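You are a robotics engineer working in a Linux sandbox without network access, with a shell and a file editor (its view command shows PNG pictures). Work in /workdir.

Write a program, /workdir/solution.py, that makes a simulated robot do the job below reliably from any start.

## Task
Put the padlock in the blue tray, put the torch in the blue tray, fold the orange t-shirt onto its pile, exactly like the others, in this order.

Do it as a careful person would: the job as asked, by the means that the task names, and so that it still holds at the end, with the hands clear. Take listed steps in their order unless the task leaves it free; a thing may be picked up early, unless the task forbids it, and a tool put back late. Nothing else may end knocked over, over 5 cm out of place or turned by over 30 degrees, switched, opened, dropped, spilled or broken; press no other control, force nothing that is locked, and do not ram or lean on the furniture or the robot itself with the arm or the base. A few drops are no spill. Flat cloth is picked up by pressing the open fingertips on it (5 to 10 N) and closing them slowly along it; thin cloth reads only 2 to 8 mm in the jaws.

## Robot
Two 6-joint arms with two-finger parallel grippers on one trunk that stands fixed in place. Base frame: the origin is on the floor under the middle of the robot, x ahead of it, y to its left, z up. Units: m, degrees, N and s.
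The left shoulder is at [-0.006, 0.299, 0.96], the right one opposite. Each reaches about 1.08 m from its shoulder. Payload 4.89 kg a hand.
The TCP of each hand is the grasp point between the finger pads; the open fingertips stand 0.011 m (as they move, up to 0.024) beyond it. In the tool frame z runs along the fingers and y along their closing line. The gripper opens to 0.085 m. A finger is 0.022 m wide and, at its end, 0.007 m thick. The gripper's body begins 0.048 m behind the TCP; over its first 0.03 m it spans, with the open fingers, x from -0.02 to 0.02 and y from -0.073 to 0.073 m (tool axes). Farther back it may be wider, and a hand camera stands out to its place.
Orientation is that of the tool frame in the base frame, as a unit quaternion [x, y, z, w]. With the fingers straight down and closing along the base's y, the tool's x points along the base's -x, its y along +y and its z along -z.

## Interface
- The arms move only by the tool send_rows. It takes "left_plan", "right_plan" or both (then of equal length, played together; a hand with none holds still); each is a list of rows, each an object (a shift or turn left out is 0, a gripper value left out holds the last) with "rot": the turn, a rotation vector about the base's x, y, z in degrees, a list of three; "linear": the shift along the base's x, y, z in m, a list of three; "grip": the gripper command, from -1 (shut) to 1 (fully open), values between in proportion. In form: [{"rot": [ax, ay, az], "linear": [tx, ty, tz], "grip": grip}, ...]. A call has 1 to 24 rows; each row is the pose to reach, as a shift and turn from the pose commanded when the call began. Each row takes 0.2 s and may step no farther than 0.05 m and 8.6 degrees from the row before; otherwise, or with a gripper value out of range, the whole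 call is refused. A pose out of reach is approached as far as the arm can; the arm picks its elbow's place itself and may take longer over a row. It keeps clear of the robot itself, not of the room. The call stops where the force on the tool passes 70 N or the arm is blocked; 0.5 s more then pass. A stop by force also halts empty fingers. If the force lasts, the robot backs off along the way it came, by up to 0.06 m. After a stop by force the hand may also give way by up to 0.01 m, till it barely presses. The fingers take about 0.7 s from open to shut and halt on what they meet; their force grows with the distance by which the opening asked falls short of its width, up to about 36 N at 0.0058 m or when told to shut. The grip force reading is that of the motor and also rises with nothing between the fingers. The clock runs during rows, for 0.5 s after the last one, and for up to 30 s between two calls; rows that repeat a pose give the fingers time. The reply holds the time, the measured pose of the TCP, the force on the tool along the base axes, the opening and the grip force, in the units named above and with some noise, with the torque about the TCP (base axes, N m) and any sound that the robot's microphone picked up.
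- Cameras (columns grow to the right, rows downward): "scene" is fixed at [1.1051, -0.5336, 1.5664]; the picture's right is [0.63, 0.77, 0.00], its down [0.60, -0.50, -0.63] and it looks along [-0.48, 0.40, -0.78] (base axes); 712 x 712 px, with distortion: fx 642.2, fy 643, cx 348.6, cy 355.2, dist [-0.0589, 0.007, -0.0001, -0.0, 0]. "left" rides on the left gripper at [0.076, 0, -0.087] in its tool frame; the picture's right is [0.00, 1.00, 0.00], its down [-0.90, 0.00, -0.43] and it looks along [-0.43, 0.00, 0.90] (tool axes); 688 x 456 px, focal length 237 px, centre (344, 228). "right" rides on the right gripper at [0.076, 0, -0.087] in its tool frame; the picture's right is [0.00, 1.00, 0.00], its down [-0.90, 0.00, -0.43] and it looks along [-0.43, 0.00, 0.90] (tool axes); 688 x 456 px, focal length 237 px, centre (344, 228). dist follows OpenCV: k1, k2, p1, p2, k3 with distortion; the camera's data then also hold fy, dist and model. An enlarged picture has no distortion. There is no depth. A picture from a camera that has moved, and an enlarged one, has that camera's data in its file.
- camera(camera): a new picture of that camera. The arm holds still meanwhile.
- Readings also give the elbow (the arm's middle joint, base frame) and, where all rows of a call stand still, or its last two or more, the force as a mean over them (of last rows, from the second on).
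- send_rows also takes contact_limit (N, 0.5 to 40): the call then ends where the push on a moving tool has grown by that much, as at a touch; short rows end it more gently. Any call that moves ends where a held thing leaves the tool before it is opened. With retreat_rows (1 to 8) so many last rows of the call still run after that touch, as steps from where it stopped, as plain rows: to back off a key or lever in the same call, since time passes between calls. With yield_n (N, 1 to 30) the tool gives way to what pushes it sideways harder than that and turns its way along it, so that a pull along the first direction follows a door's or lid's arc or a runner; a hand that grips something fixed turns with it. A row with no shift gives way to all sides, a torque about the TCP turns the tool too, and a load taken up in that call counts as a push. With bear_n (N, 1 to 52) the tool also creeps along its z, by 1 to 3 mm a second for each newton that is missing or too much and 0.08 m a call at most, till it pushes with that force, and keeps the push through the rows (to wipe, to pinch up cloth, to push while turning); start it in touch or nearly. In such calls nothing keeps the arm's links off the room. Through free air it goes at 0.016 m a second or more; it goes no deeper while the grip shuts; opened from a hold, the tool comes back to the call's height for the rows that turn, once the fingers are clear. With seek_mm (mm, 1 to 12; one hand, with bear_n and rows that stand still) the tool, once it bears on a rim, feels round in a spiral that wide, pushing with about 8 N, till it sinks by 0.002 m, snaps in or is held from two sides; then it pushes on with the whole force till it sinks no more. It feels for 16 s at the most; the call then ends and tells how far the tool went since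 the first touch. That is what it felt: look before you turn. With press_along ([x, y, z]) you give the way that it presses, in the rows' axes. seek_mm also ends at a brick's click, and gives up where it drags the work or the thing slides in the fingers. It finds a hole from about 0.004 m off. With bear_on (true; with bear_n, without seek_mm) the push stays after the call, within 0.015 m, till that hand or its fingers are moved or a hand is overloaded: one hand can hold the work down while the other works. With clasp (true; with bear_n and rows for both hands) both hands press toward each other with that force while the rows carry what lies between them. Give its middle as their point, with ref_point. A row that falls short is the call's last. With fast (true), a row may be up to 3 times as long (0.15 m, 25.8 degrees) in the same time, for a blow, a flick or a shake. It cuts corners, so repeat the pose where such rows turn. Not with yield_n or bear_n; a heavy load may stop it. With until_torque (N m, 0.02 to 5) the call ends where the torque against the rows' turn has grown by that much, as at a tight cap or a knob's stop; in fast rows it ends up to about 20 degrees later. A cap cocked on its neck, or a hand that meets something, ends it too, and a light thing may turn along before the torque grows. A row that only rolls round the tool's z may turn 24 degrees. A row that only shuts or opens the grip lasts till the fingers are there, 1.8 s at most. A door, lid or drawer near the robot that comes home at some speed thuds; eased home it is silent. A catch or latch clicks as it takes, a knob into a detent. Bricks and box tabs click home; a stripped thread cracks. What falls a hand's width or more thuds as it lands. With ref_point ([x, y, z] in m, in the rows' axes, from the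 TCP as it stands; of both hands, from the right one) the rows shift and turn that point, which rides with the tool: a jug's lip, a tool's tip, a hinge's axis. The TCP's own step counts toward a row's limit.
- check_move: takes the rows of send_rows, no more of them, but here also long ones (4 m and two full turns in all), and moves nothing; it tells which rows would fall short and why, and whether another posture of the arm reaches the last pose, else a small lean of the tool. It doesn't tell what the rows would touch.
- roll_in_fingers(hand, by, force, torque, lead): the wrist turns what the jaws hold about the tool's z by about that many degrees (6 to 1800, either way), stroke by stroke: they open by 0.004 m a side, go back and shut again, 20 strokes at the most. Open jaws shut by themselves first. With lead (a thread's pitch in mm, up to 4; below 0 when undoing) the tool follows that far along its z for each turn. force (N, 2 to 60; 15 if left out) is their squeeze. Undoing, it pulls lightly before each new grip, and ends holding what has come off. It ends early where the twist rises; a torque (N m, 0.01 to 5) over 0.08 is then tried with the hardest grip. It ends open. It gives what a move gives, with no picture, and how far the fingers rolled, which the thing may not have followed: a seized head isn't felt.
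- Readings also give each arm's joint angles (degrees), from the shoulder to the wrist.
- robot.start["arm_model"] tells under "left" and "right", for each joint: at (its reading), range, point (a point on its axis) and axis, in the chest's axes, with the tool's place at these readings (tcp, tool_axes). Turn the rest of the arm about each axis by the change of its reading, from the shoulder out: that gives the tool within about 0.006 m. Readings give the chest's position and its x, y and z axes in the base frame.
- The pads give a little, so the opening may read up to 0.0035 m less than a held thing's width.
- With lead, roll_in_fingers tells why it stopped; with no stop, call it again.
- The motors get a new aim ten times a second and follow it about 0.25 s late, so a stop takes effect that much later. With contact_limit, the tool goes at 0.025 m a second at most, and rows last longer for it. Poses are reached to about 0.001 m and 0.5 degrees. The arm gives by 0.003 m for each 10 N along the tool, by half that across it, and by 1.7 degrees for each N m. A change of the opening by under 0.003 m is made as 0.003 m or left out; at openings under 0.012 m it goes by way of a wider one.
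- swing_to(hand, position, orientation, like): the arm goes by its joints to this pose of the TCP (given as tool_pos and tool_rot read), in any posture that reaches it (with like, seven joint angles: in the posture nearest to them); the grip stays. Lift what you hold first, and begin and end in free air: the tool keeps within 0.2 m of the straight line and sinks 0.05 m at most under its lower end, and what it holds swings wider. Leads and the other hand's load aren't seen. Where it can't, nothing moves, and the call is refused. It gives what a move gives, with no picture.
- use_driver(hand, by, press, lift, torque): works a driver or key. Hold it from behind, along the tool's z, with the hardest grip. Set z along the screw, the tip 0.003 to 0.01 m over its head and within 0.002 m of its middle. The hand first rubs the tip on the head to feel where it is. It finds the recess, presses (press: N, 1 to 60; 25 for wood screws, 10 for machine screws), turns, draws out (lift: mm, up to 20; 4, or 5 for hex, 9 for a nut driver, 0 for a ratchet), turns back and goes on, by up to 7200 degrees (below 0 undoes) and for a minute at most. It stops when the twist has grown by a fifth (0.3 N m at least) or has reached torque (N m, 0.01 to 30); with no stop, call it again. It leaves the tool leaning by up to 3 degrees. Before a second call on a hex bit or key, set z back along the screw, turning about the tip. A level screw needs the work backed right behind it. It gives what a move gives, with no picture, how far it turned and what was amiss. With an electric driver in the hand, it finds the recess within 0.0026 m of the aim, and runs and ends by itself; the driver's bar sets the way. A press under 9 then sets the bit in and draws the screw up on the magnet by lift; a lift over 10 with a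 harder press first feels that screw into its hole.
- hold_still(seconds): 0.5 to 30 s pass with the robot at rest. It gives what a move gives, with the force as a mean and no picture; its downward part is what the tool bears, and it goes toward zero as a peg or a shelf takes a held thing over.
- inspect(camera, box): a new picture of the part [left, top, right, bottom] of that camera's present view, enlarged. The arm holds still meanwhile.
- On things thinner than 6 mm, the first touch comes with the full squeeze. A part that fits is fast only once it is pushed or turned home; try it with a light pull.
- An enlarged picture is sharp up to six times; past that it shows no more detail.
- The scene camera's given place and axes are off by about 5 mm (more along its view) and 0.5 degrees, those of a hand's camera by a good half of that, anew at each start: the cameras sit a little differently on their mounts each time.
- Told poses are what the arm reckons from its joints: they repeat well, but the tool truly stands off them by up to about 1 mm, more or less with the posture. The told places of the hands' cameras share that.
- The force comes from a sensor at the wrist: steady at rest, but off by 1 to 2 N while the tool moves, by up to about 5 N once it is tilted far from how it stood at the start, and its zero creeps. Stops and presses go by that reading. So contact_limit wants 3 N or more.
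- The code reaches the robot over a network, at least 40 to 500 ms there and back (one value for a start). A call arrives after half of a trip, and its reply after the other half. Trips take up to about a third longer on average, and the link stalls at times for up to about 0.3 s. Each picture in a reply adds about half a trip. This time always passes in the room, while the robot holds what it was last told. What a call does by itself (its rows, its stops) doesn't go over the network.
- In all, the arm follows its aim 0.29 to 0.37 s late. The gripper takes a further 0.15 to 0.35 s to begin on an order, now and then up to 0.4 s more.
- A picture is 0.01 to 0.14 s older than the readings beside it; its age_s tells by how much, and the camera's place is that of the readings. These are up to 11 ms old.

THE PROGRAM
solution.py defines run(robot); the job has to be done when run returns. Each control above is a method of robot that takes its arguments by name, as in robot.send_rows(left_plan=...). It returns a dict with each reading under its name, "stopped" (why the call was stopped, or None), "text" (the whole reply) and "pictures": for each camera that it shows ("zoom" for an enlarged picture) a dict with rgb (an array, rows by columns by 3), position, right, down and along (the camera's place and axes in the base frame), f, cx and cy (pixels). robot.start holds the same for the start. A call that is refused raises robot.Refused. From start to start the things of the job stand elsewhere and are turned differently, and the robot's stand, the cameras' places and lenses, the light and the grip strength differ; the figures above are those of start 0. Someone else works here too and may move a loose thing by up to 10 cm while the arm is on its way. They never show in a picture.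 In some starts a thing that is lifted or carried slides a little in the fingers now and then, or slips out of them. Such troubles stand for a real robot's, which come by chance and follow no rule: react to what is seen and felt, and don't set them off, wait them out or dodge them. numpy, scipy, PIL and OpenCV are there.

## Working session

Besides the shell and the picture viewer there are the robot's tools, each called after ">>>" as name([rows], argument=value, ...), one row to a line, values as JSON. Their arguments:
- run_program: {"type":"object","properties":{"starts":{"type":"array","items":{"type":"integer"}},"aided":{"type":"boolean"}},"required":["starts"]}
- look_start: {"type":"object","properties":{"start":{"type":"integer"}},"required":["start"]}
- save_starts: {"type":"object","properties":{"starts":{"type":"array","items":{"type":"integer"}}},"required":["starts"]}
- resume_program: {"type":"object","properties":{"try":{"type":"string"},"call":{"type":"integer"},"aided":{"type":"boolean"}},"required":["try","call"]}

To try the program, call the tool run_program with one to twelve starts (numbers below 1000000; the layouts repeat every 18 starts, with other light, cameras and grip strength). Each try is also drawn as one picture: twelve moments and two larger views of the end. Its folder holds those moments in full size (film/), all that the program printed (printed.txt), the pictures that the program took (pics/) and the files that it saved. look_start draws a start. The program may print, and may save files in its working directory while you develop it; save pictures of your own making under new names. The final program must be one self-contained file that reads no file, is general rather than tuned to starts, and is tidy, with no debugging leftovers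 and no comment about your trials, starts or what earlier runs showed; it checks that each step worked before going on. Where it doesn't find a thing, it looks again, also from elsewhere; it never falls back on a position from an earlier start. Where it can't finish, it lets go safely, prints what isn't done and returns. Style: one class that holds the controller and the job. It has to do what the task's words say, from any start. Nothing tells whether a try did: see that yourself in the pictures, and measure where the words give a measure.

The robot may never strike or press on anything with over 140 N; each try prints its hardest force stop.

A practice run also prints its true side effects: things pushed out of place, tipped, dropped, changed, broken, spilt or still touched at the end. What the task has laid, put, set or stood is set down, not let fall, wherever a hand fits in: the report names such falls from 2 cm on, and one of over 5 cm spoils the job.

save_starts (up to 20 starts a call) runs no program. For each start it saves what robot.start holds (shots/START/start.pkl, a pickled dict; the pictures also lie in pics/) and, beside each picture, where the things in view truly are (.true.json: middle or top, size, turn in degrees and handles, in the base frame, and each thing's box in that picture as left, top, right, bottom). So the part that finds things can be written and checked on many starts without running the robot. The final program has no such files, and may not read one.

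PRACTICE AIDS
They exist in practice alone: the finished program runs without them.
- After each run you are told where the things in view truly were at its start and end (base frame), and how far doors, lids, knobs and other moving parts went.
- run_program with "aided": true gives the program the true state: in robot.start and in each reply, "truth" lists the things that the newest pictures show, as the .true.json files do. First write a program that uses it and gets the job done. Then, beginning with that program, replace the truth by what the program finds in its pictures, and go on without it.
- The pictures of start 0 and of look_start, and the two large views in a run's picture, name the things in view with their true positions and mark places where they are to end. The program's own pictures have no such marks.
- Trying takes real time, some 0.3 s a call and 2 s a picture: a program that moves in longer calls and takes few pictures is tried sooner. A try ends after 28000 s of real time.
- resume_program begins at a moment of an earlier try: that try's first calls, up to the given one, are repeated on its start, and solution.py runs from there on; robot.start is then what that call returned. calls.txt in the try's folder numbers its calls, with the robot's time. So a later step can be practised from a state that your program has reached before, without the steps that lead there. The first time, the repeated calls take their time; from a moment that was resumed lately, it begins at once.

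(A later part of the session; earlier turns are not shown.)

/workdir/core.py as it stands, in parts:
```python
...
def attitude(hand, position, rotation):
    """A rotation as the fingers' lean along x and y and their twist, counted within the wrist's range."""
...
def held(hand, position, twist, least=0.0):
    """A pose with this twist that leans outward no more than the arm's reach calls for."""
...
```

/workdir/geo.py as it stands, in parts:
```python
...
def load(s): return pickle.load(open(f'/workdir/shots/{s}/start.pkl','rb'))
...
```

```bash
cd /workdir && ls && cat core.py
```

```text
__pycache__
core.py
dev.py
geo.py
lib.py
m.py
mont.py
mont2.py
pics
runs
shots
solution.py
start0
t1.py
t2.py
top.py
view
"""Puts the padlock and the torch in the blue tray, then folds the orange t-shirt onto its pile."""
import cv2
import numpy as np
from scipy import ndimage
from scipy.spatial.transform import Rotation as Rot

HANDS = ("left", "right")
SIDE = {"left": 1, "right": -1}
OTHER = {"left": "right", "right": "left"}
UP = np.array([0.0, 0.0, 1.0])
TABLE = 0.74
OPEN = 0.085
JOINT_LOW = np.array([-165, -90, 8, -60, 14, -170])
JOINT_HIGH = np.array([165, 107, 155, 268, 160, 170])
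FINGER_OUTLINE = np.array([(0, 456), (95, 340), (165, 322), (208, 283), (238, 257), (272, 257), (272, 298),
                           (247, 347), (258, 400), (285, 377), (344, 377), (344, 456)])
THINGS = {"padlock": dict(height=0.019, width=0.042, length=0.038, overhang=0.015),
          "torch": dict(height=0.028, width=0.042, length=0.062, overhang=0.0)}
TRAY_RIM, TRAY_FLOOR = 0.035, 0.004
CARRY = 0.046
PILE_LENGTH, PILE_WIDTH, PILE_HEIGHT = 0.35, 0.28, 0.03


class Setback(Exception):
    """A step did not work out; the caller looks again and starts over."""


# ---------------------------------------------------------------- geometry

def unit(v):
    v = np.asarray(v, float)
    return v / (np.linalg.norm(v) + 1e-12)


def at(p, z):
    return np.array([p[0], p[1], z], float)


def heading(v):
    return np.degrees(np.arctan2(v[1], v[0]))


def toward(angle):
    return np.array([np.cos(np.radians(angle)), np.sin(np.radians(angle)), 0.0])


def wrap(angle, period=360):
    return (angle + period / 2) % period - period / 2


def gap(a, b):
    return float(np.hypot(a[0] - b[0], a[1] - b[1]))


def turned(yaw=0.0, lean=0.0):
    """Fingers down, closing across the heading yaw, their tips leaning toward it."""
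    return Rot.from_euler("ZY", [yaw, 180 - lean], degrees=True)


def shoulder(hand):
    return np.array([0.06, 0.42 * SIDE[hand], 0.96])


def joints(hand, position, rotation):
    """The arm's six angles for a tool pose, elbow up, or None beyond its reach."""
    side, axes = SIDE[hand], rotation.as_matrix()
    along = axes[:, 2]
    wrist = position - 0.242 * along - shoulder(hand)
    radius = np.hypot(wrist[0], wrist[1])
    if radius < 0.2:
        return None
    swing = np.arctan2(wrist[1], wrist[0]) + side * np.arcsin(0.134 / radius)
    outward = np.array([np.cos(swing), np.sin(swing), 0.0])
    sideways = np.array([-outward[1], outward[0], 0.0])
    rise = np.arctan2(along @ outward, -along[2])
    link = outward * np.cos(rise) + UP * np.sin(rise)
    out, up = wrist @ outward - 0.1 * np.cos(rise), wrist[2] - 0.1 * np.sin(rise)
    bend = (out ** 2 + up ** 2 - 0.425 ** 2 - 0.392 ** 2) / (2 * 0.425 * 0.392)
    if abs(bend) > 1:
        return None
    elbow = np.arccos(bend)
    lift = np.arctan2(out, up) - np.arctan2(0.392 * np.sin(elbow), 0.425 + 0.392 * np.cos(elbow))
    roll = np.arctan2(side * (link @ axes[:, 1]) * -1, -link @ axes[:, 0])
    return np.degrees([-side * swing, lift, elbow, rise + lift + elbow, np.arccos(-side * along @ sideways), roll])


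def reachable(hand, position, rotation, elbow=8):
    q = joints(hand, position, rotation)
    return q is not None and q[2] > elbow and bool(np.all(q > JOINT_LOW) and np.all(q < JOINT_HIGH))


def attitude(hand, position, rotation):
    """A rotation as the fingers' lean along x and y and their twist, counted within the wrist's range."""
    along = rotation.apply(UP)
    lean = np.degrees(np.arccos(np.clip(-along[2], -1, 1))) * unit(along[:2])
    upright = Rot.from_rotvec([lean[1], -lean[0], 0], degrees=True).inv() * rotation
    outward = heading(position - shoulder(hand)) + 10 * SIDE[hand]
    return np.array([*lean, outward + wrap(heading(upright.apply([-1.0, 0, 0])) - outward)])


def from_attitude(values):
    values = np.asarray(values, float)
    x, y, twist = np.moveaxis(values, -1, 0)
    return (Rot.from_rotvec(np.stack([y, -x, 0 * x], -1), degrees=True)
            * Rot.from_euler("ZY", np.stack([twist, 0 * twist + 180], -1), degrees=True))


def held(hand, position, twist, least=0.0):
    """A pose with this twist that leans outward no more than the arm's reach calls for."""
    position = np.array(position, float)
    outward = unit((position - shoulder(hand))[:2])
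    for elbow in (32, 12):
        for lean in np.arange(least, 105, 4):
            rotation = from_attitude([*(lean * outward), twist])
            if reachable(hand, position, rotation, elbow):
                return position, rotation
    raise Setback("a place is out of reach")


def pinch_pose(hand, spot, closing, opening, prefer=0.0, floor=TABLE):
    """The pose with both fingertips on the floor at spot, closing as nearly as may be along that heading."""
    outward = heading(at(spot, 0) - shoulder(hand))
    for swerve in sorted(range(-90, 90, 10), key=abs):
        for yaw in sorted((closing + swerve + 90, closing + swerve - 90), key=lambda a: abs(wrap(a - prefer))):
            for lean in range(0, 45, 4):
                rotation = turned(yaw, lean * np.sign(np.cos(np.radians(yaw - outward))))
                position = tcp_for(at(spot, floor), rotation, opening)
                if (reachable(hand, position, rotation, 20) and reachable(hand, position + 0.06 * UP, rotation, 12)
                        and abs(joints(hand, position, rotation)[5]) < 150):
                    return position, rotation
    raise Setback("a place is out of reach")


def tip_length(opening):
    """How far the fingertips stand beyond the TCP at this opening."""
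    return 0.024 - 0.057 + np.sqrt(0.057 ** 2 - (opening / 2 - 0.005) ** 2)


def tcp_for(spot, rotation, opening):
    """The TCP at which the lowest edge of the fingertips is at spot."""
    along, across = rotation.apply(UP), rotation.apply([1.0, 0.0, 0.0])
    return spot - along * tip_length(opening) + 0.011 * across * np.clip(across[2] * 8, -1, 1)


# ---------------------------------------------------------------- pictures

def project(picture, points):
    rays = points - picture["position"]
    depth = rays @ picture["along"]
    ahead = np.maximum(depth, 1e-3)
    x, y = rays @ picture["right"] / ahead, rays @ picture["down"] / ahead
    if "dist" in picture:
        r2 = np.minimum(x * x + y * y, 3)
        stretch = 1 + picture["dist"][0] * r2 + picture["dist"][1] * r2 ** 2
        x, y = x * stretch, y * stretch
    column = np.where(depth > 1e-3, picture["cx"] + picture["f"] * x - 0.5, -1e4)
    return np.stack([column, picture["cy"] + picture.get("fy", picture["f"]) * y - 0.5], -1)


def plan_view(picture, low, high, cell, z=TABLE):
    """The picture laid on the level z: rows run along x, columns along y, from the corner low."""
    x, y = np.meshgrid(np.arange(low[0], high[0], cell), np.arange(low[1], high[1], cell), indexing="ij")
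    pixels = project(picture, np.stack([x, y, np.full_like(x, z)], -1)).astype(np.float32)
    clear = picture.get("clear", np.ones(picture["rgb"].shape[:2], np.uint8))
    return dict(rgb=cv2.remap(picture["rgb"], pixels, None, cv2.INTER_LINEAR),
                seen=cv2.remap(clear, pixels, None, cv2.INTER_NEAREST) > 0,
                low=np.array(low[:2], float), cell=cell, x=x, y=y)


def channels(view):
    return cv2.split(cv2.GaussianBlur(view["rgb"], (0, 0), 0.8).astype(np.float32))


def colour_mask(view, name):
    r, g, b = channels(view)
    if name == "cloth":
        mask = (r > 1.5 * g) & (r > 1.8 * b) & (r - g > 12) & (g > 0.75 * b)
    elif name == "tray":
        mask = (b > 1.5 * r) & (b > 1.2 * g) & (b - r > 14)
    elif name == "padlock":
        mask = (g > 1.4 * b) & (r > 0.95 * g) & (r < 1.55 * g) & (g - b > 16)
    else:
        plain = view["seen"] & (np.abs(r - b) < 0.25 * g)
        grey = np.percentile(g[plain], 60) if plain.any() else 0
        mask = (g < 0.55 * grey) & (np.abs(r - b) < 8 + 0.25 * g)
    return mask & view["seen"]


def pieces(view, mask, least):
    """The mask's connected parts of at least that area, holes filled, the largest first."""
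    outlines = cv2.findContours(mask.astype(np.uint8), cv2.RETR_EXTERNAL, cv2.CHAIN_APPROX_NONE)[0]
    found = []
    for outline in outlines:
        area = cv2.contourArea(outline) * view["cell"] ** 2
        if area >= least:
            filled = cv2.drawContours(np.zeros(mask.shape, np.uint8), [outline], 0, 1, -1) > 0
            found.append(dict(area=area, mask=filled, outline=view["low"] + outline[:, 0, ::-1] * view["cell"]))
    return sorted(found, key=lambda piece: -piece["area"])


def rectangle(points):
    """The least rectangle round the points: its middle, the heading of its long side, length and width."""
    middle, (first, second), angle = cv2.minAreaRect((points * 1000).astype(np.float32))
    if first < second:
        first, second, angle = second, first, angle + 90
    return dict(middle=np.array(middle) / 1000, yaw=wrap(angle, 180), length=first / 1000, width=second / 1000)


def patch(view, middle, yaw, length, width):
    """The cells of a view that lie in a rectangle."""
    c, s = toward(yaw)[:2]
    dx, dy = view["x"] - middle[0], view["y"] - middle[1]
    return (np.abs(dx * c + dy * s) < length / 2) & (np.abs(dy * c - dx * s) < width / 2)


def grown(mask, cells):
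    size = 2 * int(cells) + 1
    return cv2.dilate(mask.astype(np.uint8), cv2.getStructuringElement(cv2.MORPH_ELLIPSE, (size, size))) > 0


def shrunk(mask, cells):
    return ~grown(~mask, cells)


def find_tray(picture, low, high, cell):
    view = plan_view(picture, low, high, cell, TABLE + TRAY_RIM)
    for piece in pieces(view, shrunk(grown(colour_mask(view, "tray"), 2), 2), 0.012):
        box = rectangle(piece["outline"])
        if 0.155 < box["length"] < 0.21 and 0.115 < box["width"] < 0.17:
            return box
    return None


def refit_tray(picture, tray):
    """The tray's place from a picture that shows only a part of it, or None if it shows too little."""
    view = plan_view(picture, tray["middle"] - 0.24, tray["middle"] + 0.24, 0.002, TABLE + TRAY_RIM)
    blue = colour_mask(view, "tray")
    for piece in pieces(view, blue, 0.002):
        blue |= piece["mask"]
    votes = np.where(blue, 1, -1).astype(np.float32) * view["seen"]
    middle = np.array(votes.shape) // 2
    best = (0.003 / 0.002 ** 2, None)
    for turn in (0, -3, 3, -6, 6, -10, 10, -15, 15, -21, 21, -28, 28):
        shape = patch(view, view["low"] + middle * 0.002, tray["yaw"] + turn, 0.17, 0.13)
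        shape = shape[middle[0] - 55:middle[0] + 56, middle[1] - 55:middle[1] + 56]
        score = cv2.matchTemplate(votes, shape.astype(np.float32), cv2.TM_CCORR)
        rows, columns = np.indices(score.shape) + 55
        score -= 2 * np.hypot(rows - middle[0], columns - middle[1]) + 6 * abs(turn)
        index = np.unravel_index(np.argmax(score), score.shape)
        if score[index] > best[0]:
            best = (score[index], dict(tray, middle=view["low"] + (np.array(index) + 55) * 0.002, yaw=tray["yaw"] + turn))
    return best[1]


def find_thing(picture, name, low, high, cell):
    """The padlock's body or the torch: its middle and the heading of its length."""
    size = THINGS[name]
    view = plan_view(picture, low, high, cell, TABLE + size["height"] - 0.002)
    r, g, b = channels(view)
    mask = colour_mask(view, name)
    if name == "torch":
        mask &= ~grown(colour_mask(view, "tray"), 1)
    mask = shrunk(grown(mask, 0.003 / cell), 0.003 / cell)
    best = None
    for piece in pieces(view, mask, 0.3 * size["width"] * size["length"]):
        box = rectangle(piece["outline"])
        box["misfit"] = (abs(box["length"] - max(size["length"], size["width"]))
                         + abs(box["width"] - min(size["length"], size["width"])))
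        inside = np.all(box["middle"] > view["low"] + 0.03) and np.all(box["middle"] < np.array(high) - 0.03)
        if box["misfit"] > 0.05 or not inside or (grown(piece["mask"], 2) & ~view["seen"]).any():
            continue
        if name == "torch":
            top = patch(view, box["middle"], box["yaw"], 0.8 * box["length"], 0.7 * box["width"])
            lens = top & (np.minimum(r, b) > 2 * np.percentile(g[top], 25) + 10)
            if lens.sum() * cell ** 2 < 0.00012:
                box["misfit"] += 0.03
        if box["misfit"] < (0.05 if best is None else best["misfit"]):
            best = box
    if best is not None and name == "padlock":
        brass = grown(mask, 0.003 / cell)
        edges = np.hypot(cv2.Sobel(r, -1, 1, 0), cv2.Sobel(r, -1, 0, 1)) * ~brass
        best["yaw"] = max((best["yaw"] + turn for turn in (0, 90, 180, 270)), key=lambda yaw: np.percentile(edges[
            patch(view, best["middle"] + 0.036 * toward(yaw)[:2], yaw, 0.022, 0.034)], 60))
    return best


def find_pile(picture, low, high, cell):
    """The folded pile: the place where a rectangle of its size covers smooth cloth and has bare table round it."""
    view = plan_view(picture, low, high, cell, TABLE + PILE_HEIGHT)
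    cloth = colour_mask(view, "cloth")
    shade = np.log(channels(view)[0] + 10)
    rough = cv2.blur(np.abs(shade - cv2.blur(shade, (5, 5))) * shrunk(cloth, 3), (5, 5)) > 0.02
    inner = np.where(cloth, np.where(rough, -0.5, 1), -1).astype(np.float32) * view["seen"]
    outer = (view["seen"] & ~cloth).astype(np.float32)
    reach = int(0.27 / cell)
    inner, outer = (cv2.copyMakeBorder(votes, *[reach] * 4, cv2.BORDER_CONSTANT) for votes in (inner, outer))
    steps = np.arange(-reach, reach + 1) * cell
    stencil = dict(zip("xy", np.meshgrid(steps, steps, indexing="ij")))
    best = (0.7 * PILE_LENGTH * PILE_WIDTH / cell ** 2, None)
    for yaw in range(-90, 90, 5):
        body = patch(stencil, (0, 0), yaw, PILE_LENGTH, PILE_WIDTH)
        rim = patch(stencil, (0, 0), yaw, PILE_LENGTH + 0.06, PILE_WIDTH + 0.06) & ~body
        score = (cv2.matchTemplate(inner, body.astype(np.float32), cv2.TM_CCORR)
                 + cv2.matchTemplate(outer, rim.astype(np.float32), cv2.TM_CCORR) / 2)
        index = np.unravel_index(np.argmax(score), score.shape)
        if score[index] > best[0]:
            best = (score[index], dict(middle=view["low"] + np.array(index) * cell, yaw=float(yaw),
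                                       length=PILE_LENGTH, width=PILE_WIDTH))
    return best[1]


def corners(box):
    along, across = toward(box["yaw"])[:2] * box["length"] / 2, toward(box["yaw"] + 90)[:2] * box["width"] / 2
    return box["middle"] + np.array([along + across, along - across, -along - across, -along + across])


def find_near_edge(views):
    """The x of the table's edge on the robot's side: the nearest long straight step in brightness."""
    steps = []
    for view in views:
        grey = np.log(channels(view)[1] + 8)
        step = np.zeros_like(grey)
        step[2:-2] = np.clip(grey[4:] - grey[:-4], -0.15, 0.15)
        steps.append(np.where(shrunk(view["seen"], 3), step, 0))
    profile = np.abs(np.hstack(steps).sum(axis=1))
    xs = views[0]["x"][:, 0]
< truncated lines 345-386 >
...= {}, 1
            for hand, way in ways.items():
                position, rotation, opening = (*(way[index] if index < len(way) else ()), None, None, None)[:3]
                start, facing = poses[hand][-1][:2]
                position = start if position is None else np.array(position, float)
                first, last = attitude(hand, start, facing), attitude(hand, position, facing if rotation is None else rotation)
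                probe = from_attitude(np.linspace(first, last, 9))
                legs[hand] = (start, position, first, last, opening)
                count = max(count, int(np.ceil(np.linalg.norm(position - start) / step)),
                            int(np.ceil(8 * np.degrees((probe[1:] * probe[:-1].inv()).magnitude().max()) / turn)))
            for hand, (start, position, first, last, opening) in legs.items():
                poses[hand] += [(start + (position - start) * share, from_attitude(first + (last - first) * share), opening)
                                for share in np.arange(1, count + 1) / count]
        return self.play({hand: way[1:] + [(*way[-1][:2], None)] * rest for hand, way in poses.items()}, options)

    def play(self, poses, options):
        total = len(next(iter(poses.values())))
        origin = {hand: (self.position(hand), self.rotation(hand)) for hand in poses}
        for first in range(0, total, 24):
            plan = {}
            for hand in poses:
                start, facing = origin[hand]
                rows = plan[hand + "_plan"] = []
                for position, rotation, opening in poses[hand][first:first + 24]:
                    rows.append({"linear": (position - start).tolist(),
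                                 "rot": (rotation * facing.inv()).as_rotvec(degrees=True).tolist()})
                    if opening is not None:
                        rows[-1]["grip"] = float(np.clip(2 * opening / OPEN - 1, -1, 1))
                    origin[hand] = (position, rotation)
            if self.send(**plan, **options):
                break
        return self.now["stopped"]

    def travel(self, **goals):
        return self.move(0.1, **goals)

    def twist(self, hand):
        return attitude(hand, self.position(hand), self.rotation(hand))[2]

    def grip(self, hand, opening):
        return self.move(**{hand: (None, None, opening)})

    # ------------------------------------------------------------ looking

    def picture(self, camera):
        picture = dict(self.robot.camera(camera=camera)["pictures"][camera])
        if camera in HANDS:
            clear = np.ones(picture["rgb"].shape[:2], np.uint8)
            if self.opening(camera) > OPEN - 0.006:
                mirrored = np.array([clear.shape[1], 0]) + FINGER_OUTLINE * (-1, 1)
                cv2.fillPoly(clear, [FINGER_OUTLINE], 0)
                cv2.fillPoly(clear, [mirrored], 0)
            else:
                clear[232:] = 0
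            picture["clear"] = clear
        return picture

    def viewpoint(self, hand, spot, height, yaw=0.0):
        """A pose that holds the hand's camera as nearly as it can straight over the spot."""
        away = unit(at(spot, 0) - at(shoulder(hand), 0))
        for back in np.arange(0, 0.7, 0.02):
            camera = at(spot, TABLE + height) - back * away
            slant = np.degrees(np.arctan2(back * away @ toward(yaw), height))
            for extra in (-8, -3):
                rotation = turned(yaw, slant + extra)
                position = camera - rotation.apply([0.076, 0, -0.087])
                if reachable(hand, position, rotation, 18):
                    return position, rotation, OPEN
        raise Setback("no place to look from")

    def park(self, hand):
        return np.array([0.5, 0.55 * SIDE[hand], 1.2]), turned(0, 10), OPEN

    def survey(self):
        """Finds the table's edge, the tray and the pile from above."""
        self.travel(**{hand: (np.array([0.6, y, 1.33]), turned(0, 8), OPEN)
                       for hand, y in (("left", 0.3), ("right", -0.5))})
        pictures = {hand: self.picture(hand) for hand in HANDS}
        self.edge = find_near_edge([plan_view(pictures[hand], (0.36, y - 0.4), (0.76, y + 0.4), 0.0025)
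                                    for hand, y in (("left", 0.1), ("right", -0.4))])
        return pictures

    # ------------------------------------------------------------ padlock and torch

    def nearer_hand(self, spot):
        return "left" if spot[1] > -0.12 else "right"

    def search(self, finder, pictures=()):
        """Runs a finder over the table on the given pictures, then on new ones from other places."""
        low, high = (self.edge - 0.02, -1.1), (self.edge + 0.6, 0.95)
        for picture in pictures:
            found = finder(picture, low, high, 0.002)
            if found:
                return found
        for hand, y in (("left", 0.3), ("left", 0.6), ("left", 0.0), ("right", -0.3), ("right", -0.7)):
            self.travel(**{hand: self.viewpoint(hand, (self.edge + 0.2, y), 0.45), OTHER[hand]: self.park(OTHER[hand])})
            found = finder(self.picture(hand), low, high, 0.002) or finder(self.picture("scene"), low, high, 0.002)
            if found:
                return found
        return None

    def look_closely(self, hand, finder, rough, height):
        """Looks from straight above, again while the thing is not under the camera."""
        for _ in range(3):
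            self.travel(**{hand: self.viewpoint(hand, rough["middle"], height)})
            found = finder(self.picture(hand), rough["middle"] - 0.22, rough["middle"] + 0.22, 0.001)
            if found is None:
                raise Setback("lost sight of it")
            if gap(found["middle"], rough["middle"]) < 0.03:
                break
            rough = found
        return found

    def carry_plan(self, hand, thing, spot, yaw):
        """The tool's rotations for taking a thing and for setting it down level, its length along yaw."""
        best = None
        for lean in (0, 8, -8, 16, -16, 24, -24, 32, -32):
            for take in (thing["yaw"], thing["yaw"] + 180):
                for put in (yaw, yaw + 180):
                    poses = [(at(place, TABLE + rise), turned(angle, lean))
                             for place, angle in ((thing["middle"], take), (spot, put)) for rise in (0.02, 0.12)]
                    if all(reachable(hand, *pose, 20) for pose in poses):
                        cost = 8 * abs(lean) + sum(abs(joints(hand, *pose)[5]) for pose in poses) / 8
                        if best is None or cost < best[0]:
                            best = (cost, poses[0][1], poses[2][1])
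        if best is None:
            raise Setback("out of reach")
        return best[1:]

    def in_tray(self, thing):
        offset = thing["middle"] - self.tray["middle"]
        return (abs(offset @ toward(self.tray["yaw"])[:2]) < 0.066
                and abs(offset @ toward(self.tray["yaw"] + 90)[:2]) < 0.046)

    def tray_spot(self, end):
        along = toward(90 + wrap(self.tray["yaw"] - 90, 180))[:2]
        return self.tray["middle"] + 0.033 * end * along

    def put_in_tray(self, name, end, pictures):
        def finder(picture, low, high, cell):
            return find_thing(picture, name, low, high, cell)

        thing, tray = self.search(finder, pictures), self.search(find_tray, pictures)
        if thing is None or tray is None:
            raise Setback(f"the {name} or the tray is not to be seen")
        hand = self.nearer_hand((thing["middle"] + tray["middle"]) / 2)
        if self.position(OTHER[hand])[1] * SIDE[hand] > -0.4:
            self.travel(**{OTHER[hand]: self.park(OTHER[hand])})
        self.tray = self.look_closely(hand, find_tray, tray, 0.3)
        thing = self.look_closely(hand, finder, thing, 0.24)
        if self.in_tray(thing):
            return
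        take, put = self.carry_plan(hand, thing, self.tray_spot(end), self.tray["yaw"] + 90)
        self.pick_up(hand, name, thing, take, finder)
        self.set_down(hand, name, end, put, (put * take.inv()).apply(toward(thing["yaw"]))[:2])
        self.travel(**{hand: self.viewpoint(hand, self.tray["middle"], 0.3)})
        picture = self.picture(hand)
        self.tray = refit_tray(picture, self.tray) or self.tray
        thing = finder(picture, self.tray["middle"] - 0.2, self.tray["middle"] + 0.2, 0.001)
        if thing is None or not self.in_tray(thing):
            raise Setback(f"the {name} is not in the tray")

    def grasp_point(self, name, place, rotation, floor):
        """The TCP for holding a thing that lies at place, with the fingertips just clear of its floor."""
        along = rotation.apply(UP)
        height = tcp_for(at(place, floor + 0.004), rotation, THINGS[name]["width"])[2]
        middle = at(place, floor + THINGS[name]["height"] / 2 + 0.002)
        return middle + along * (height - middle[2]) / along[2]

    def pick_up(self, hand, name, thing, take, finder):
        width = THINGS[name]["width"]
        grasp = self.grasp_point(name, thing["middle"], take, TABLE)
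        self.travel(**{hand: (grasp + 0.07 * UP, take, OPEN)})
        again = finder(self.picture(hand), thing["middle"] - 0.15, thing["middle"] + 0.15, 0.001)
        if again is None or gap(again["middle"], thing["middle"]) > 0.012:
            raise Setback(f"the {name} has been moved")
        self.move(**{hand: [(grasp + 0.05 * UP, take, width + 0.022), (grasp + 0.032 * UP, take)]}, rest=1)
        touched = self.move(**{hand: (grasp, take)}, contact_limit=6)
        if not touched:
            self.grip(hand, 0)
        if touched or abs(self.opening(hand) - width) > 0.007:
            self.move(**{hand: [(None, None, width + 0.022), (grasp + 0.1 * UP, take)]})
            raise Setback(f"the {name} did not come between the jaws")
        self.carry(hand, name, [(grasp + 0.02 * UP, take), (grasp + CARRY * UP, take)])

    def set_down(self, hand, name, end, put, pointing):
        """Carries the thing just over the tray's rim, checks where the tray is now, and lowers it to a touch."""
        for _ in range(4):
            place = self.tray_spot(end) - THINGS[name]["overhang"] * pointing
            goal = self.grasp_point(name, place, put, TABLE + TRAY_FLOOR)
            self.carry(hand, name, (goal + (CARRY - TRAY_FLOOR) * UP, put))
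            tray = refit_tray(self.picture(hand), self.tray) or self.tray_from_afar(OTHER[hand])
            if gap(tray["middle"], self.tray["middle"]) < 0.008 and abs(wrap(tray["yaw"] - self.tray["yaw"], 180)) < 5:
                break
            twist = Rot.from_euler("z", wrap(tray["yaw"] - self.tray["yaw"], 180), degrees=True)
            put, pointing, self.tray = twist * put, twist.apply(at(pointing, 0))[:2], tray
        self.move(**{hand: (goal - 0.004 * UP, put)}, contact_limit=5)
        if self.opening(hand) > 0.02 and self.position(hand)[2] > goal[2] + 0.018:
            self.move(**{hand: (self.position(hand) + 0.006 * UP,)})
            inward = unit(at(self.tray["middle"] - place, 0))
            self.move(**{hand: (self.position(hand) + 0.012 * inward,)})
            self.move(**{hand: (goal + 0.012 * inward - 0.004 * UP, put)}, contact_limit=5)
        here = self.position(hand)
        self.move(**{hand: [(None, None, THINGS[name]["width"] + 0.012), (), (here + 0.02 * UP,), (here + 0.1 * UP,)]})

    def tray_from_afar(self, hand):
        tray = find_tray(self.picture("scene"), self.tray["middle"] - 0.3, self.tray["middle"] + 0.3, 0.002)
        return tray or self.tray

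    def carry(self, hand, name, way):
        self.move(**{hand: way})
        if self.now["stopped"] or self.opening(hand) < THINGS[name]["width"] - 0.01:
            if self.opening(hand) > THINGS[name]["width"] - 0.01:
                self.move(**{hand: (self.position(hand) - CARRY * UP,)}, contact_limit=5)
            self.move(**{hand: [(None, None, THINGS[name]["width"] + 0.015), (self.position(hand) + 0.1 * UP,)]})
            raise Setback(f"the {name} slipped out of the jaws")

    # ------------------------------------------------------------ cloth

    def cloth_view(self, picture, cell=0.003, z=TABLE + 0.004):
        """A plan of the table with the shirt's mask; the pile's place is left out."""
        view = plan_view(picture, (self.edge - 0.2, self.pile["middle"][1] - 0.1), (self.edge + 0.8, self.tray["middle"][1] + 0.4), cell, z)
        camera = picture["position"]
        raised = camera[:2] + (corners(self.pile) - camera[:2]) * (camera[2] - z) / (camera[2] - TABLE - PILE_HEIGHT)
        hull = cv2.convexHull(((np.vstack([raised, corners(self.pile)]) - view["low"]) / cell)[:, ::-1].astype(np.int32))
        view["pile"] = grown(cv2.fillConvexPoly(np.zeros(view["seen"].shape, np.uint8), hull, 1), 0.018 / cell)
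        cloth = colour_mask(view, "cloth") & ~view["pile"]
        found = pieces(view, grown(shrunk(cloth, 1), 1), 0.004)
        view["shirt"] = found[0] if found else None
        return view

    def middle_y(self):
        return (corners(self.tray)[:, 1].min() + corners(self.pile)[:, 1].max()) / 2

    def holds_cloth(self, hand):
        return 0.0008 < self.opening(hand) < 0.04

    def pinch(self, opening=0.045, press=0.0, **grasps):
        """Presses the open fingertips on the cloth at poses and shuts them."""
        self.move(0.08, **{hand: [(position + 0.06 * UP, rotation, opening), (position + 0.03 * UP,), (position + 0.012 * UP,),
                                  (position + 0.004 * UP,), (position - press * UP,), (),
                                  (position - press * UP + (tip_length(0) - tip_length(opening)) * UP, None, 0), (), (), (), ()]
                           for hand, (position, rotation) in grasps.items()})

    def side_view(self, hand, spot):
        """A pose from which this hand's camera sees what hangs over spot."""
        position = np.array([spot[0] + 0.16, spot[1] + 0.5 * SIDE[hand], 1.1])
        return position, turned(heading(spot - position), 62), OPEN

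    def hanging_length(self, hand):
        """How far the cloth hangs below this hand, as the other hand's camera sees it."""
        picture, top = self.picture(OTHER[hand]), self.position(hand)
        across = toward(heading(top - picture["position"]) + 90)
        heights, offsets = np.meshgrid(np.arange(TABLE + 0.01, top[2], 0.004), np.arange(-0.2, 0.2, 0.004), indexing="ij")
        points = at(top, 0) + heights[..., None] * UP + offsets[..., None] * across
        pixels = project(picture, points).astype(np.float32)
        view = dict(rgb=cv2.remap(picture["rgb"], pixels, None, cv2.INTER_LINEAR), cell=0.004,
                    seen=cv2.remap(picture["clear"], pixels, None, cv2.INTER_NEAREST) > 0, low=np.array([TABLE + 0.01, -0.2]))
        found = pieces(view, grown(shrunk(colour_mask(view, "cloth"), 1), 1), 0.003)
        if not found:
            raise Setback("nothing hangs from the hand")
        return top[2] - found[0]["outline"][:, 0].min()
```

```bash
cd /workdir && cat solution.py dev.py m.py geo.py t1.py
```

```text
import sys; sys.path.insert(0,'/workdir')
from dev import *
class X(Dev,Job):
    def rigid(x):
        pics=x.survey(); x.pile=find_pile(pics['right'],(0.4,-1.25),(1.25,0.2),0.005); pics=list(pics.values())
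        for name,end in (('padlock',1),('torch',-1)):
            for k in range(4):
                try: x.put_in_tray(name,end,pics if k==0 else ()); break
                except Setback as e: x.say('SETBACK',e); print(name,e)
    def T(x,k): return np.array(x.truth['orange t-shirt'][k])
    def hang(x,h,z,step):
        o=OTHER[h]; yc=x.middle_y(); top=np.array([0.58,np.clip(yc,-.3,0.05) if h=='right' else np.clip(yc,-.05,.2),z]); p=x.position(h)
        away=np.array([.55,top[1]+.5*SIDE[o],1.2])
        x.move(step,**{h:[held(h,p+[0,0,.08],x.twist(h)),held(h,at(p,1.15)*.7+at(top,1.15)*.3,x.twist(h)*.7),held(h,top,heading(top-shoulder(h)))],
                       o:[(None,None,OPEN),(away,turned(-40*SIDE[o],30)),x.side_view(o,top)]},rest=2)
        if not x.holds_cloth(h): raise Setback('dropped')
        L=x.hanging_length(h); x.say('L',L); return L
    def tail(x,h,L,step):
        o=OTHER[h]; yc=x.middle_y(); s=SIDE[h]
        tip=np.array([x.edge+.13,np.clip(yc-.12*s,-.2,.1) if h=='right' else np.clip(yc-.12*s,-.35,.0),TABLE])
        a=tip+[0,-.03*s,L+.02]; b=tip+[0,.32*s,L-.27]
        x.move(step,**{h:[held(h,a,heading(a-shoulder(h))),held(h,(a+b)/2,heading((a+b)/2-shoulder(h))),held(h,b,heading(b-shoulder(h)))],
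                       o:[(),(),x.viewpoint(o,tip[:2]-[0,.04*s],.36,40*s)]},rest=1)
        v=x.cloth_view(x.picture(o)); ol=v['shirt']['outline']; ol=ol[np.abs(ol[:,0]-tip[0])<.25]
        k=ol[np.argmin(ol[:,1]*s)]
        near=v['shirt']['mask']&(np.hypot(v['x']-k[0],v['y']-k[1])<.06)
        d=unit(np.array([v['x'][near].mean(),v['y'][near].mean()])-k); x.say('tip',k,d)
        x.pinch(**{o:pinch_pose(o,k+d*.025,heading(d)+90,.045,prefer=0)})
        if not x.holds_cloth(o): raise Setback('missed')
def run(robot):
    x=X(robot); x.rigid(); yc=x.middle_y(); x.say('yc',yc,'edge',x.edge)
    var=x.no//18
    if var==5:
        c=x.pile['middle']; spot=c-toward(x.pile['yaw'])[:2]*.15
        x.travel(left=x.park('left'),right=(at(spot,1.0),turned(0,0),OPEN))
        p,R=pinch_pose('right',spot,x.pile['yaw'],.06,floor=TABLE+.05)
        x.move(right=(p,R,.06),rest=2); x.move(right=(p-.045*UP,R),contact_limit=8); x.picture('right')
        x.grip('right',0); x.move(right=(x.position('right')+.1*UP,)); x.picture('right')
        x.move(right=(x.position('right')+.25*UP,)); x.picture('right'); return
    step=0.075 if var%2 else 0.048
    x.travel(left=x.park('left'),right=x.viewpoint('right',(x.edge+.25,yc),.5))
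    pic=x.picture('right'); v=x.cloth_view(pic,z=TABLE+.07); m=v['shirt']['mask']; c=np.array([v['x'][m].mean(),v['y'][m].mean()]); x.say('heap',c)
    p,R=pinch_pose('right',c,90,.06,floor=TABLE+.075)
    x.move(.1,right=[(p+.12*UP,R,.06),(p+.06*UP,),(p+.025*UP,),(p,),(None,None,0)])
    L=x.hang('right',1.55,step); x.tail('right',L,step)
    L=x.hang('left',1.72,step); x.tail('left',L,step)
    # diagonal: right holds the hem corner
    y0=np.clip(yc+.15,-.15,.2); X0=x.edge+.3 if var<2 else x.edge+.05
    def both(xx,z,half,tw=0): return dict(left=held('left',[xx,y0+half,z],-30+tw),right=held('right',[xx,y0-half,z],30+tw))
    u=both(X0,1.36,.39); p=x.position('right')
    x.move(step,left=[(),u['left']],right=[held('right',p+.1*UP,x.twist('right')),u['right']],rest=2)
    f0=x.force('right')[1]-x.force('left')[1]; half=.39
    for i in range(5):
        half+=.012; x.move(**both(X0,1.36,half),rest=2)
        if x.force('right')[1]-x.force('left')[1]-f0>4: break
    x.say('diag',2*half); x.picture('right'); x.picture('left'); half-=.01
    dx=-.33 if var<2 else .33
    w=[both(X0,1.27,half),both(X0+dx,.97,half)]
    x.move(left=[k['left'] for k in w],right=[k['right'] for k in w],rest=1); x.picture('scene')
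    x.move(.075,left=[held('left',[x.edge+.12,y0+.1,.95],-30),(None,None,OPEN),x.viewpoint('left',(x.edge+.2,y0-.05),.5,-30)])
    x.picture('left')
    C=x.T('own_corners'); k=C[2:][np.argmin(C[2:,1])]; x.say('S2',k)
    d=unit(x.T('centre')[:2]-k[:2])
    x.pinch(left=pinch_pose('left',k[:2]+d*.025,heading(d)+90,.045))
    y0=np.clip(yc,-.15,.1)
    u=dict(left=held('left',[.62,y0+.26,1.6],-20),right=held('right',[.62,y0-.26,1.6],20)); p=x.position('left')
    x.move(step,left=[held('left',p+.1*UP,x.twist('left')),u['left']],right=[(),u['right']],rest=2)
    f0=x.force('right')[1]-x.force('left')[1]; half=.26
    for i in range(5):
        half+=.012; x.move(left=held('left',[.62,y0+half,1.6],-20),right=held('right',[.62,y0-half,1.6],20),rest=2)
        if x.force('right')[1]-x.force('left')[1]-f0>4: break
    x.say('side',2*half); x.picture('right'); x.picture('scene'); half-=.008
    y0=max(yc,-.3)
    def sd(xx,z): return held('left',[xx-.1,y0+half-.01,z],-20),held('right',[xx,y0-half,z],20)
    w=[sd(.8,1.5),sd(.88,1.38),sd(.88,1.2),sd(x.edge+.03,.79)]
    x.move(step,left=[k[0] for k in w],right=[k[1] for k in w],rest=1)
    x.move(.1,left=[(None,None,OPEN),(),(),(np.array([.6,y0+.25,1.33]),turned(0,8))],right=[(None,None,OPEN),(),(),(np.array([.6,y0-.25,1.33]),turned(0,8))])
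    x.picture('left'); x.picture('right')
import sys, os, re, time, traceback, pickle
from core import *
import core
class Dev:
    """mixin: logging to log.txt, truth"""
    def __init__(s, robot):
        s.t0=time.time(); s.f=open('log.txt','w'); s.truth={}; s.npic=0
        m=re.search(r'start(\d+)',os.getcwd()); s.no=int(m.group(1)) if m else -1
        s.note(robot.start)
        for name in ('camera','inspect'):
            pass
        super().__init__(robot)
    def say(s,*a): print(*a,file=s.f,flush=True)
    def note(s,o):
        for t in o.get('truth') or []: s.truth[t['name']]=t
    def where(s):
        return '<'.join([f.name for f in traceback.extract_stack()[:-2] if f.name not in('send','play','move','travel','run','<module>','grip','picture') and ('core' in f.filename or 'solution' in f.filename)][::-1][:3])
    def send(s,**plan):
        r=super().send(**plan); o=s.now; s.note(o)
        hs=[h for h in HANDS if h+'_plan' in plan]
        s.say(f"[{time.time()-s.t0:5.0f}] t={o['time_s']} {s.where()} n={len(plan[hs[0]+'_plan'])}"+''.join(f" | {h[0]} {np.round(s.position(h),3).tolist()} F{np.round(s.force(h),1).tolist()} w{s.opening(h)*1000:.1f}" for h in hs))
        extra=[l for l in o['text'].split('\n') if not re.match(r'(time_s|left_|right_|chest|(left|right) joints allow|stops so far)',l)]
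        if extra: s.say('     !!',extra)
        return r
    def picture(s,c):
        cam=s.robot.camera
        class R:
            def camera(_,camera):
                o=cam(camera=camera); s.note(o); return o
        rb=s.robot; s.robot=R()
        try: p=super().picture(c)
        finally: s.robot=rb
        t=s.truth.get('orange t-shirt'); s.npic+=1
        last=sorted(f for f in os.listdir('pics') if f.endswith('.png'))[-1]
        s.say('   pic',last,s.where(),*([t.get('own_corners'),t.get('neck'),t.get('lies_open')] if t else []))
        return p
import sys, glob, os, numpy as np, cv2
from PIL import Image
# usage: m.py out cols width files...
out,cols,w=sys.argv[1],int(sys.argv[2]),int(sys.argv[3])
ims=[]
for f in sys.argv[4:]:
    im=np.array(Image.open(f).convert('RGB')); h=int(im.shape[0]*w/im.shape[1])
    im=cv2.resize(im,(w,h),interpolation=cv2.INTER_AREA)
    parts=f.split('/'); tag=parts[-1][:-4]
    run=[p for p in parts if 'start' in p]
    if run: tag=run[0].replace('start','s')+' '+tag
    cv2.putText(im,tag,(4,14),0,.45,(0,0,0),3); cv2.putText(im,tag,(4,14),0,.45,(255,255,0),1); ims.append(im)
rows=[]
for i in range(0,len(ims),cols):
    r=ims[i:i+cols]; H=max(x.shape[0] for x in r)
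    r=[np.pad(x,((0,H-x.shape[0]),(0,0),(0,0))) for x in r]
    r=np.hstack(r); rows.append(np.pad(r,((0,0),(0,cols*w-r.shape[1]),(0,0))))
Image.fromarray(np.vstack(rows)).save('/workdir/view/'+out+'.png')
import pickle, json, numpy as np, cv2
from PIL import Image
def load(s): return pickle.load(open(f'/workdir/shots/{s}/start.pkl','rb'))
def loadpic(path):
    p=json.load(open(path[:-4]+'.json')); p['rgb']=np.array(Image.open(path).convert('RGB')); return p
def project(p,P):
    P=np.asarray(P,float)-np.array(p['position'])
    z=P@np.array(p['along']); zz=np.maximum(z,1e-3); x=P@np.array(p['right'])/zz; y=P@np.array(p['down'])/zz
    if 'dist' in p:
        k1,k2,p1,p2,k3=p['dist']; r2=np.minimum(x*x+y*y,3); g=1+k1*r2+k2*r2**2+k3*r2**3
        x,y=x*g+2*p1*x*y+p2*(r2+2*x*x),y*g+p1*(r2+2*y*y)+2*p2*x*y
    u=p['cx']+p['f']*x; v=p['cy']+p.get('fy',p['f'])*y
    u=np.where(z>1e-3,u,-1e4); 
    return np.stack([u,v],-1)
def ortho(p,x0,x1,y0,y1,res,z=0.74):
    xs=np.arange(x1,x0,-res); ys=np.arange(y1,y0,-res)
    X,Y=np.meshgrid(xs,ys,indexing='ij')
    uv=project(p,np.stack([X,Y,np.full_like(X,z)],-1)).astype(np.float32)
    return cv2.remap(p['rgb'],uv[...,0]-.5,uv[...,1]-.5,cv2.INTER_LINEAR)
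def grid(im,x0,x1,y0,y1,res,step=0.1):
    im=im.copy()
    for x in np.arange(np.ceil(x0/step)*step,x1,step):
        r=int(round((x1-x)/res)); im[min(r,im.shape[0]-1),::4]=(0,255,255); cv2.putText(im,f'{x:.1f}',(2,r),0,.4,(255,255,0),1)
    for y in np.arange(np.ceil(y0/step)*step,y1,step):
        c=int(round((y1-y)/res)); im[::4,min(c,im.shape[1]-1)]=(0,255,255); cv2.putText(im,f'{y:.1f}',(c,12),0,.4,(255,255,0),1)
    return im
from core import *
import geo, json, glob, re
def lp(f):
    p=geo.loadpic(f)
    for k in ('position','right','down','along'): p[k]=np.array(p[k])
    if 'scene' not in f:
        clear=np.ones((456,688),np.uint8); cv2.fillPoly(clear,[FINGER_OUTLINE],0); cv2.fillPoly(clear,[np.array([688,0])+FINGER_OUTLINE*(-1,1)],0); p['clear']=clear
    return p
if __name__=='__main__':
  for s in [0,1,2,4,6,7,9,10,13,14,15,16]:
    T={}
    for c in ['scene','left','right']:
        for th in json.load(open(f'shots/{s}/pics/000_{c}.true.json'))['things']: T[th['name']]=th
    out=[]
    for f in sorted(glob.glob(f'runs/005_start{s}/pics/*left.png'))[1:9]:
        p=lp(f); o=''
        for n in ('padlock','torch'):
            t=T[n]['centre']; near=p['position'][2]<1.15
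            r=find_thing(p,n,np.array(t[:2])-.22,np.array(t[:2])+.22,.001) if near else find_thing(p,n,(0.45,-1.1),(1.1,.95),.002)
            if n=='padlock': t=np.array(t)-.015*toward(T[n]['yaw']+90)
            o+='-' if r is None else f"{gap(r['middle'],t)*1000:.0f}/{wrap(r['yaw']-T[n]['yaw']-90,360 if n=='padlock' else 180):.0f}"
            o+=','
        out.append(o)
    print(s,*out,sep=' | ')
```

```bash
cd /workdir && sed -n 343,390p core.py; ls runs; ls view | head -50; cat start0/pics/000_scene.json | head -50
```

```text
        return np.array(self.now[hand + "_tool_pos"])

    def rotation(self, hand):
        return Rot.from_quat(self.now[hand + "_tool_rot"])

    def opening(self, hand):
        return self.now[hand + "_gripper_width"]

    def force(self, hand):
        return np.array(self.now.get(hand + "_mean force", self.now[hand + "_contact_force"]))

    def send(self, **plan):
        self.now = self.robot.send_rows(**plan)
        return self.now["stopped"]

    def move(self, step=0.048, rest=0, **ways):
        """Goes through waypoints (position, rotation, opening); None keeps a value. Returns why it stopped."""
        options = {key: ways.pop(key) for key in list(ways) if key not in HANDS}
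        ways = {hand: way if isinstance(way, list) else [way] for hand, way in ways.items()}
        turn = 8.2
        if step > 0.05:
            options["fast"] = True
            turn = min(22.0, 200 * step)
        poses = {hand: [(self.position(hand), self.rotation(hand), None)] for hand in ways}
        for index in range(max(map(len, ways.values()))):
            legs, count = {}, 1
            for hand, way in ways.items():
                position, rotation, opening = (*(way[index] if index < len(way) else ()), None, None, None)[:3]
                start, facing = poses[hand][-1][:2]
                position = start if position is None else np.array(position, float)
                first, last = attitude(hand, start, facing), attitude(hand, position, facing if rotation is None else rotation)
                probe = from_attitude(np.linspace(first, last, 9))
                legs[hand] = (start, position, first, last, opening)
                count = max(count, int(np.ceil(np.linalg.norm(position - start) / step)),
                            int(np.ceil(8 * np.degrees((probe[1:] * probe[:-1].inv()).magnitude().max()) / turn)))
            for hand, (start, position, first, last, opening) in legs.items():
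                poses[hand] += [(start + (position - start) * share, from_attitude(first + (last - first) * share), opening)
                                for share in np.arange(1, count + 1) / count]
        return self.play({hand: way[1:] + [(*way[-1][:2], None)] * rest for hand, way in poses.items()}, options)

    def play(self, poses, options):
        total = len(next(iter(poses.values())))
        origin = {hand: (self.position(hand), self.rotation(hand)) for hand in poses}
        for first in range(0, total, 24):
            plan = {}
            for hand in poses:
                start, facing = origin[hand]
                rows = plan[hand + "_plan"] = []
002_start15
003_start3
004_start12
004_start3
004_start5
004_start8
005_start0
005_start1
005_start10
005_start13
005_start14
005_start15
005_start16
005_start2
005_start4
005_start6
005_start7
005_start9
a.png
o.png
right.png
scene0.png
scene1.png
scene2.png
{"position": [1.1051, -0.5336, 1.5664], "right": [0.6344, 0.773, 0.0], "down": [0.6033, -0.4951, -0.6252], "along": [-0.4833, 0.3966, -0.7805], "f": 642.2, "cx": 348.6, "cy": 355.2, "fy": 643.0, "dist": [-0.0589, 0.007, -0.0001, -0.0, 0], "model": "radial", "age_s": 0.072}
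```

View /workdir/start0/pics/000_scene.png

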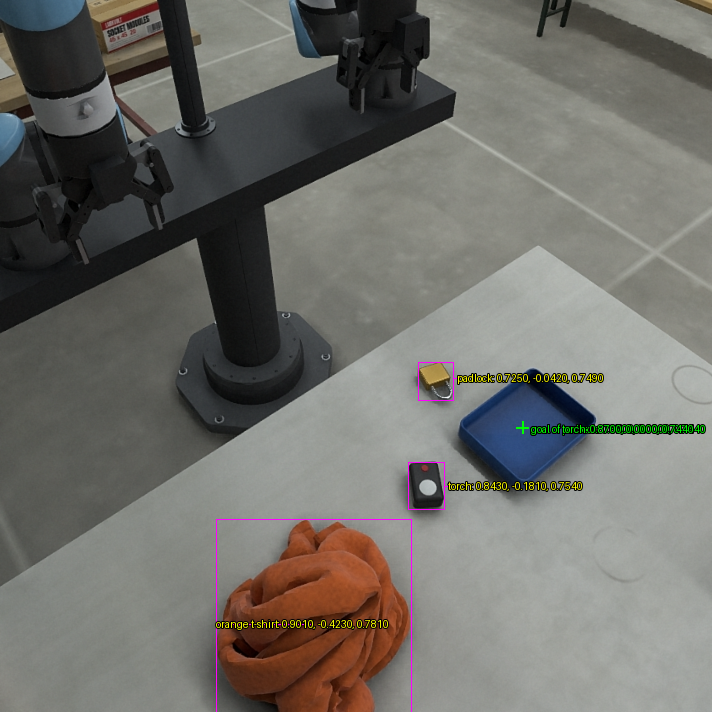

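```bash
cd /workdir && cat > /tmp/chk.py <<'E'
import sys; sys.path.insert(0,'/workdir')
from core import *
import json
for s in range(18):
    T={}
    for c in ['scene','left','right']:
        for th in json.load(open(f'shots/{s}/pics/000_{c}.true.json'))['things']: T[th['name']]=th
    print(s,{k[:9]:np.round(v['centre'][:2],2).tolist() for k,v in T.items()})
def tr(h,p,tw):
    try:
        q,R=held(h,p,tw); return np.round(attitude(h,q,R)).tolist()
    except Setback: return None
for y0 in (-.3,-.15,0,.1):
  for xx,z in ((.8,1.5),(.88,1.38),(.88,1.2),(.6,.79)):
    print(y0,xx,z,tr('left',[xx-.1,y0+.27,z],-20),tr('right',[xx,y0-.28,z],20))
for y0 in (-.15,0,.2):
  for xx,z in ((.9,1.36),(.8,1.36),(.9,1.27),(.93,.97),(.55,1.36)):
    print('d',y0,xx,z,tr('left',[xx,y0+.42,z],-30),tr('right',[xx,y0-.42,z],30))
E
python3 /tmp/chk.py
```

```text
Traceback (most recent call last):
  File "/tmp/chk.py", line 8, in <module>
    print(s,{k[:9]:np.round(v['centre'][:2],2).tolist() for k,v in T.items()})
                            ~^^^^^^^^^^
KeyError: 'centre'
```

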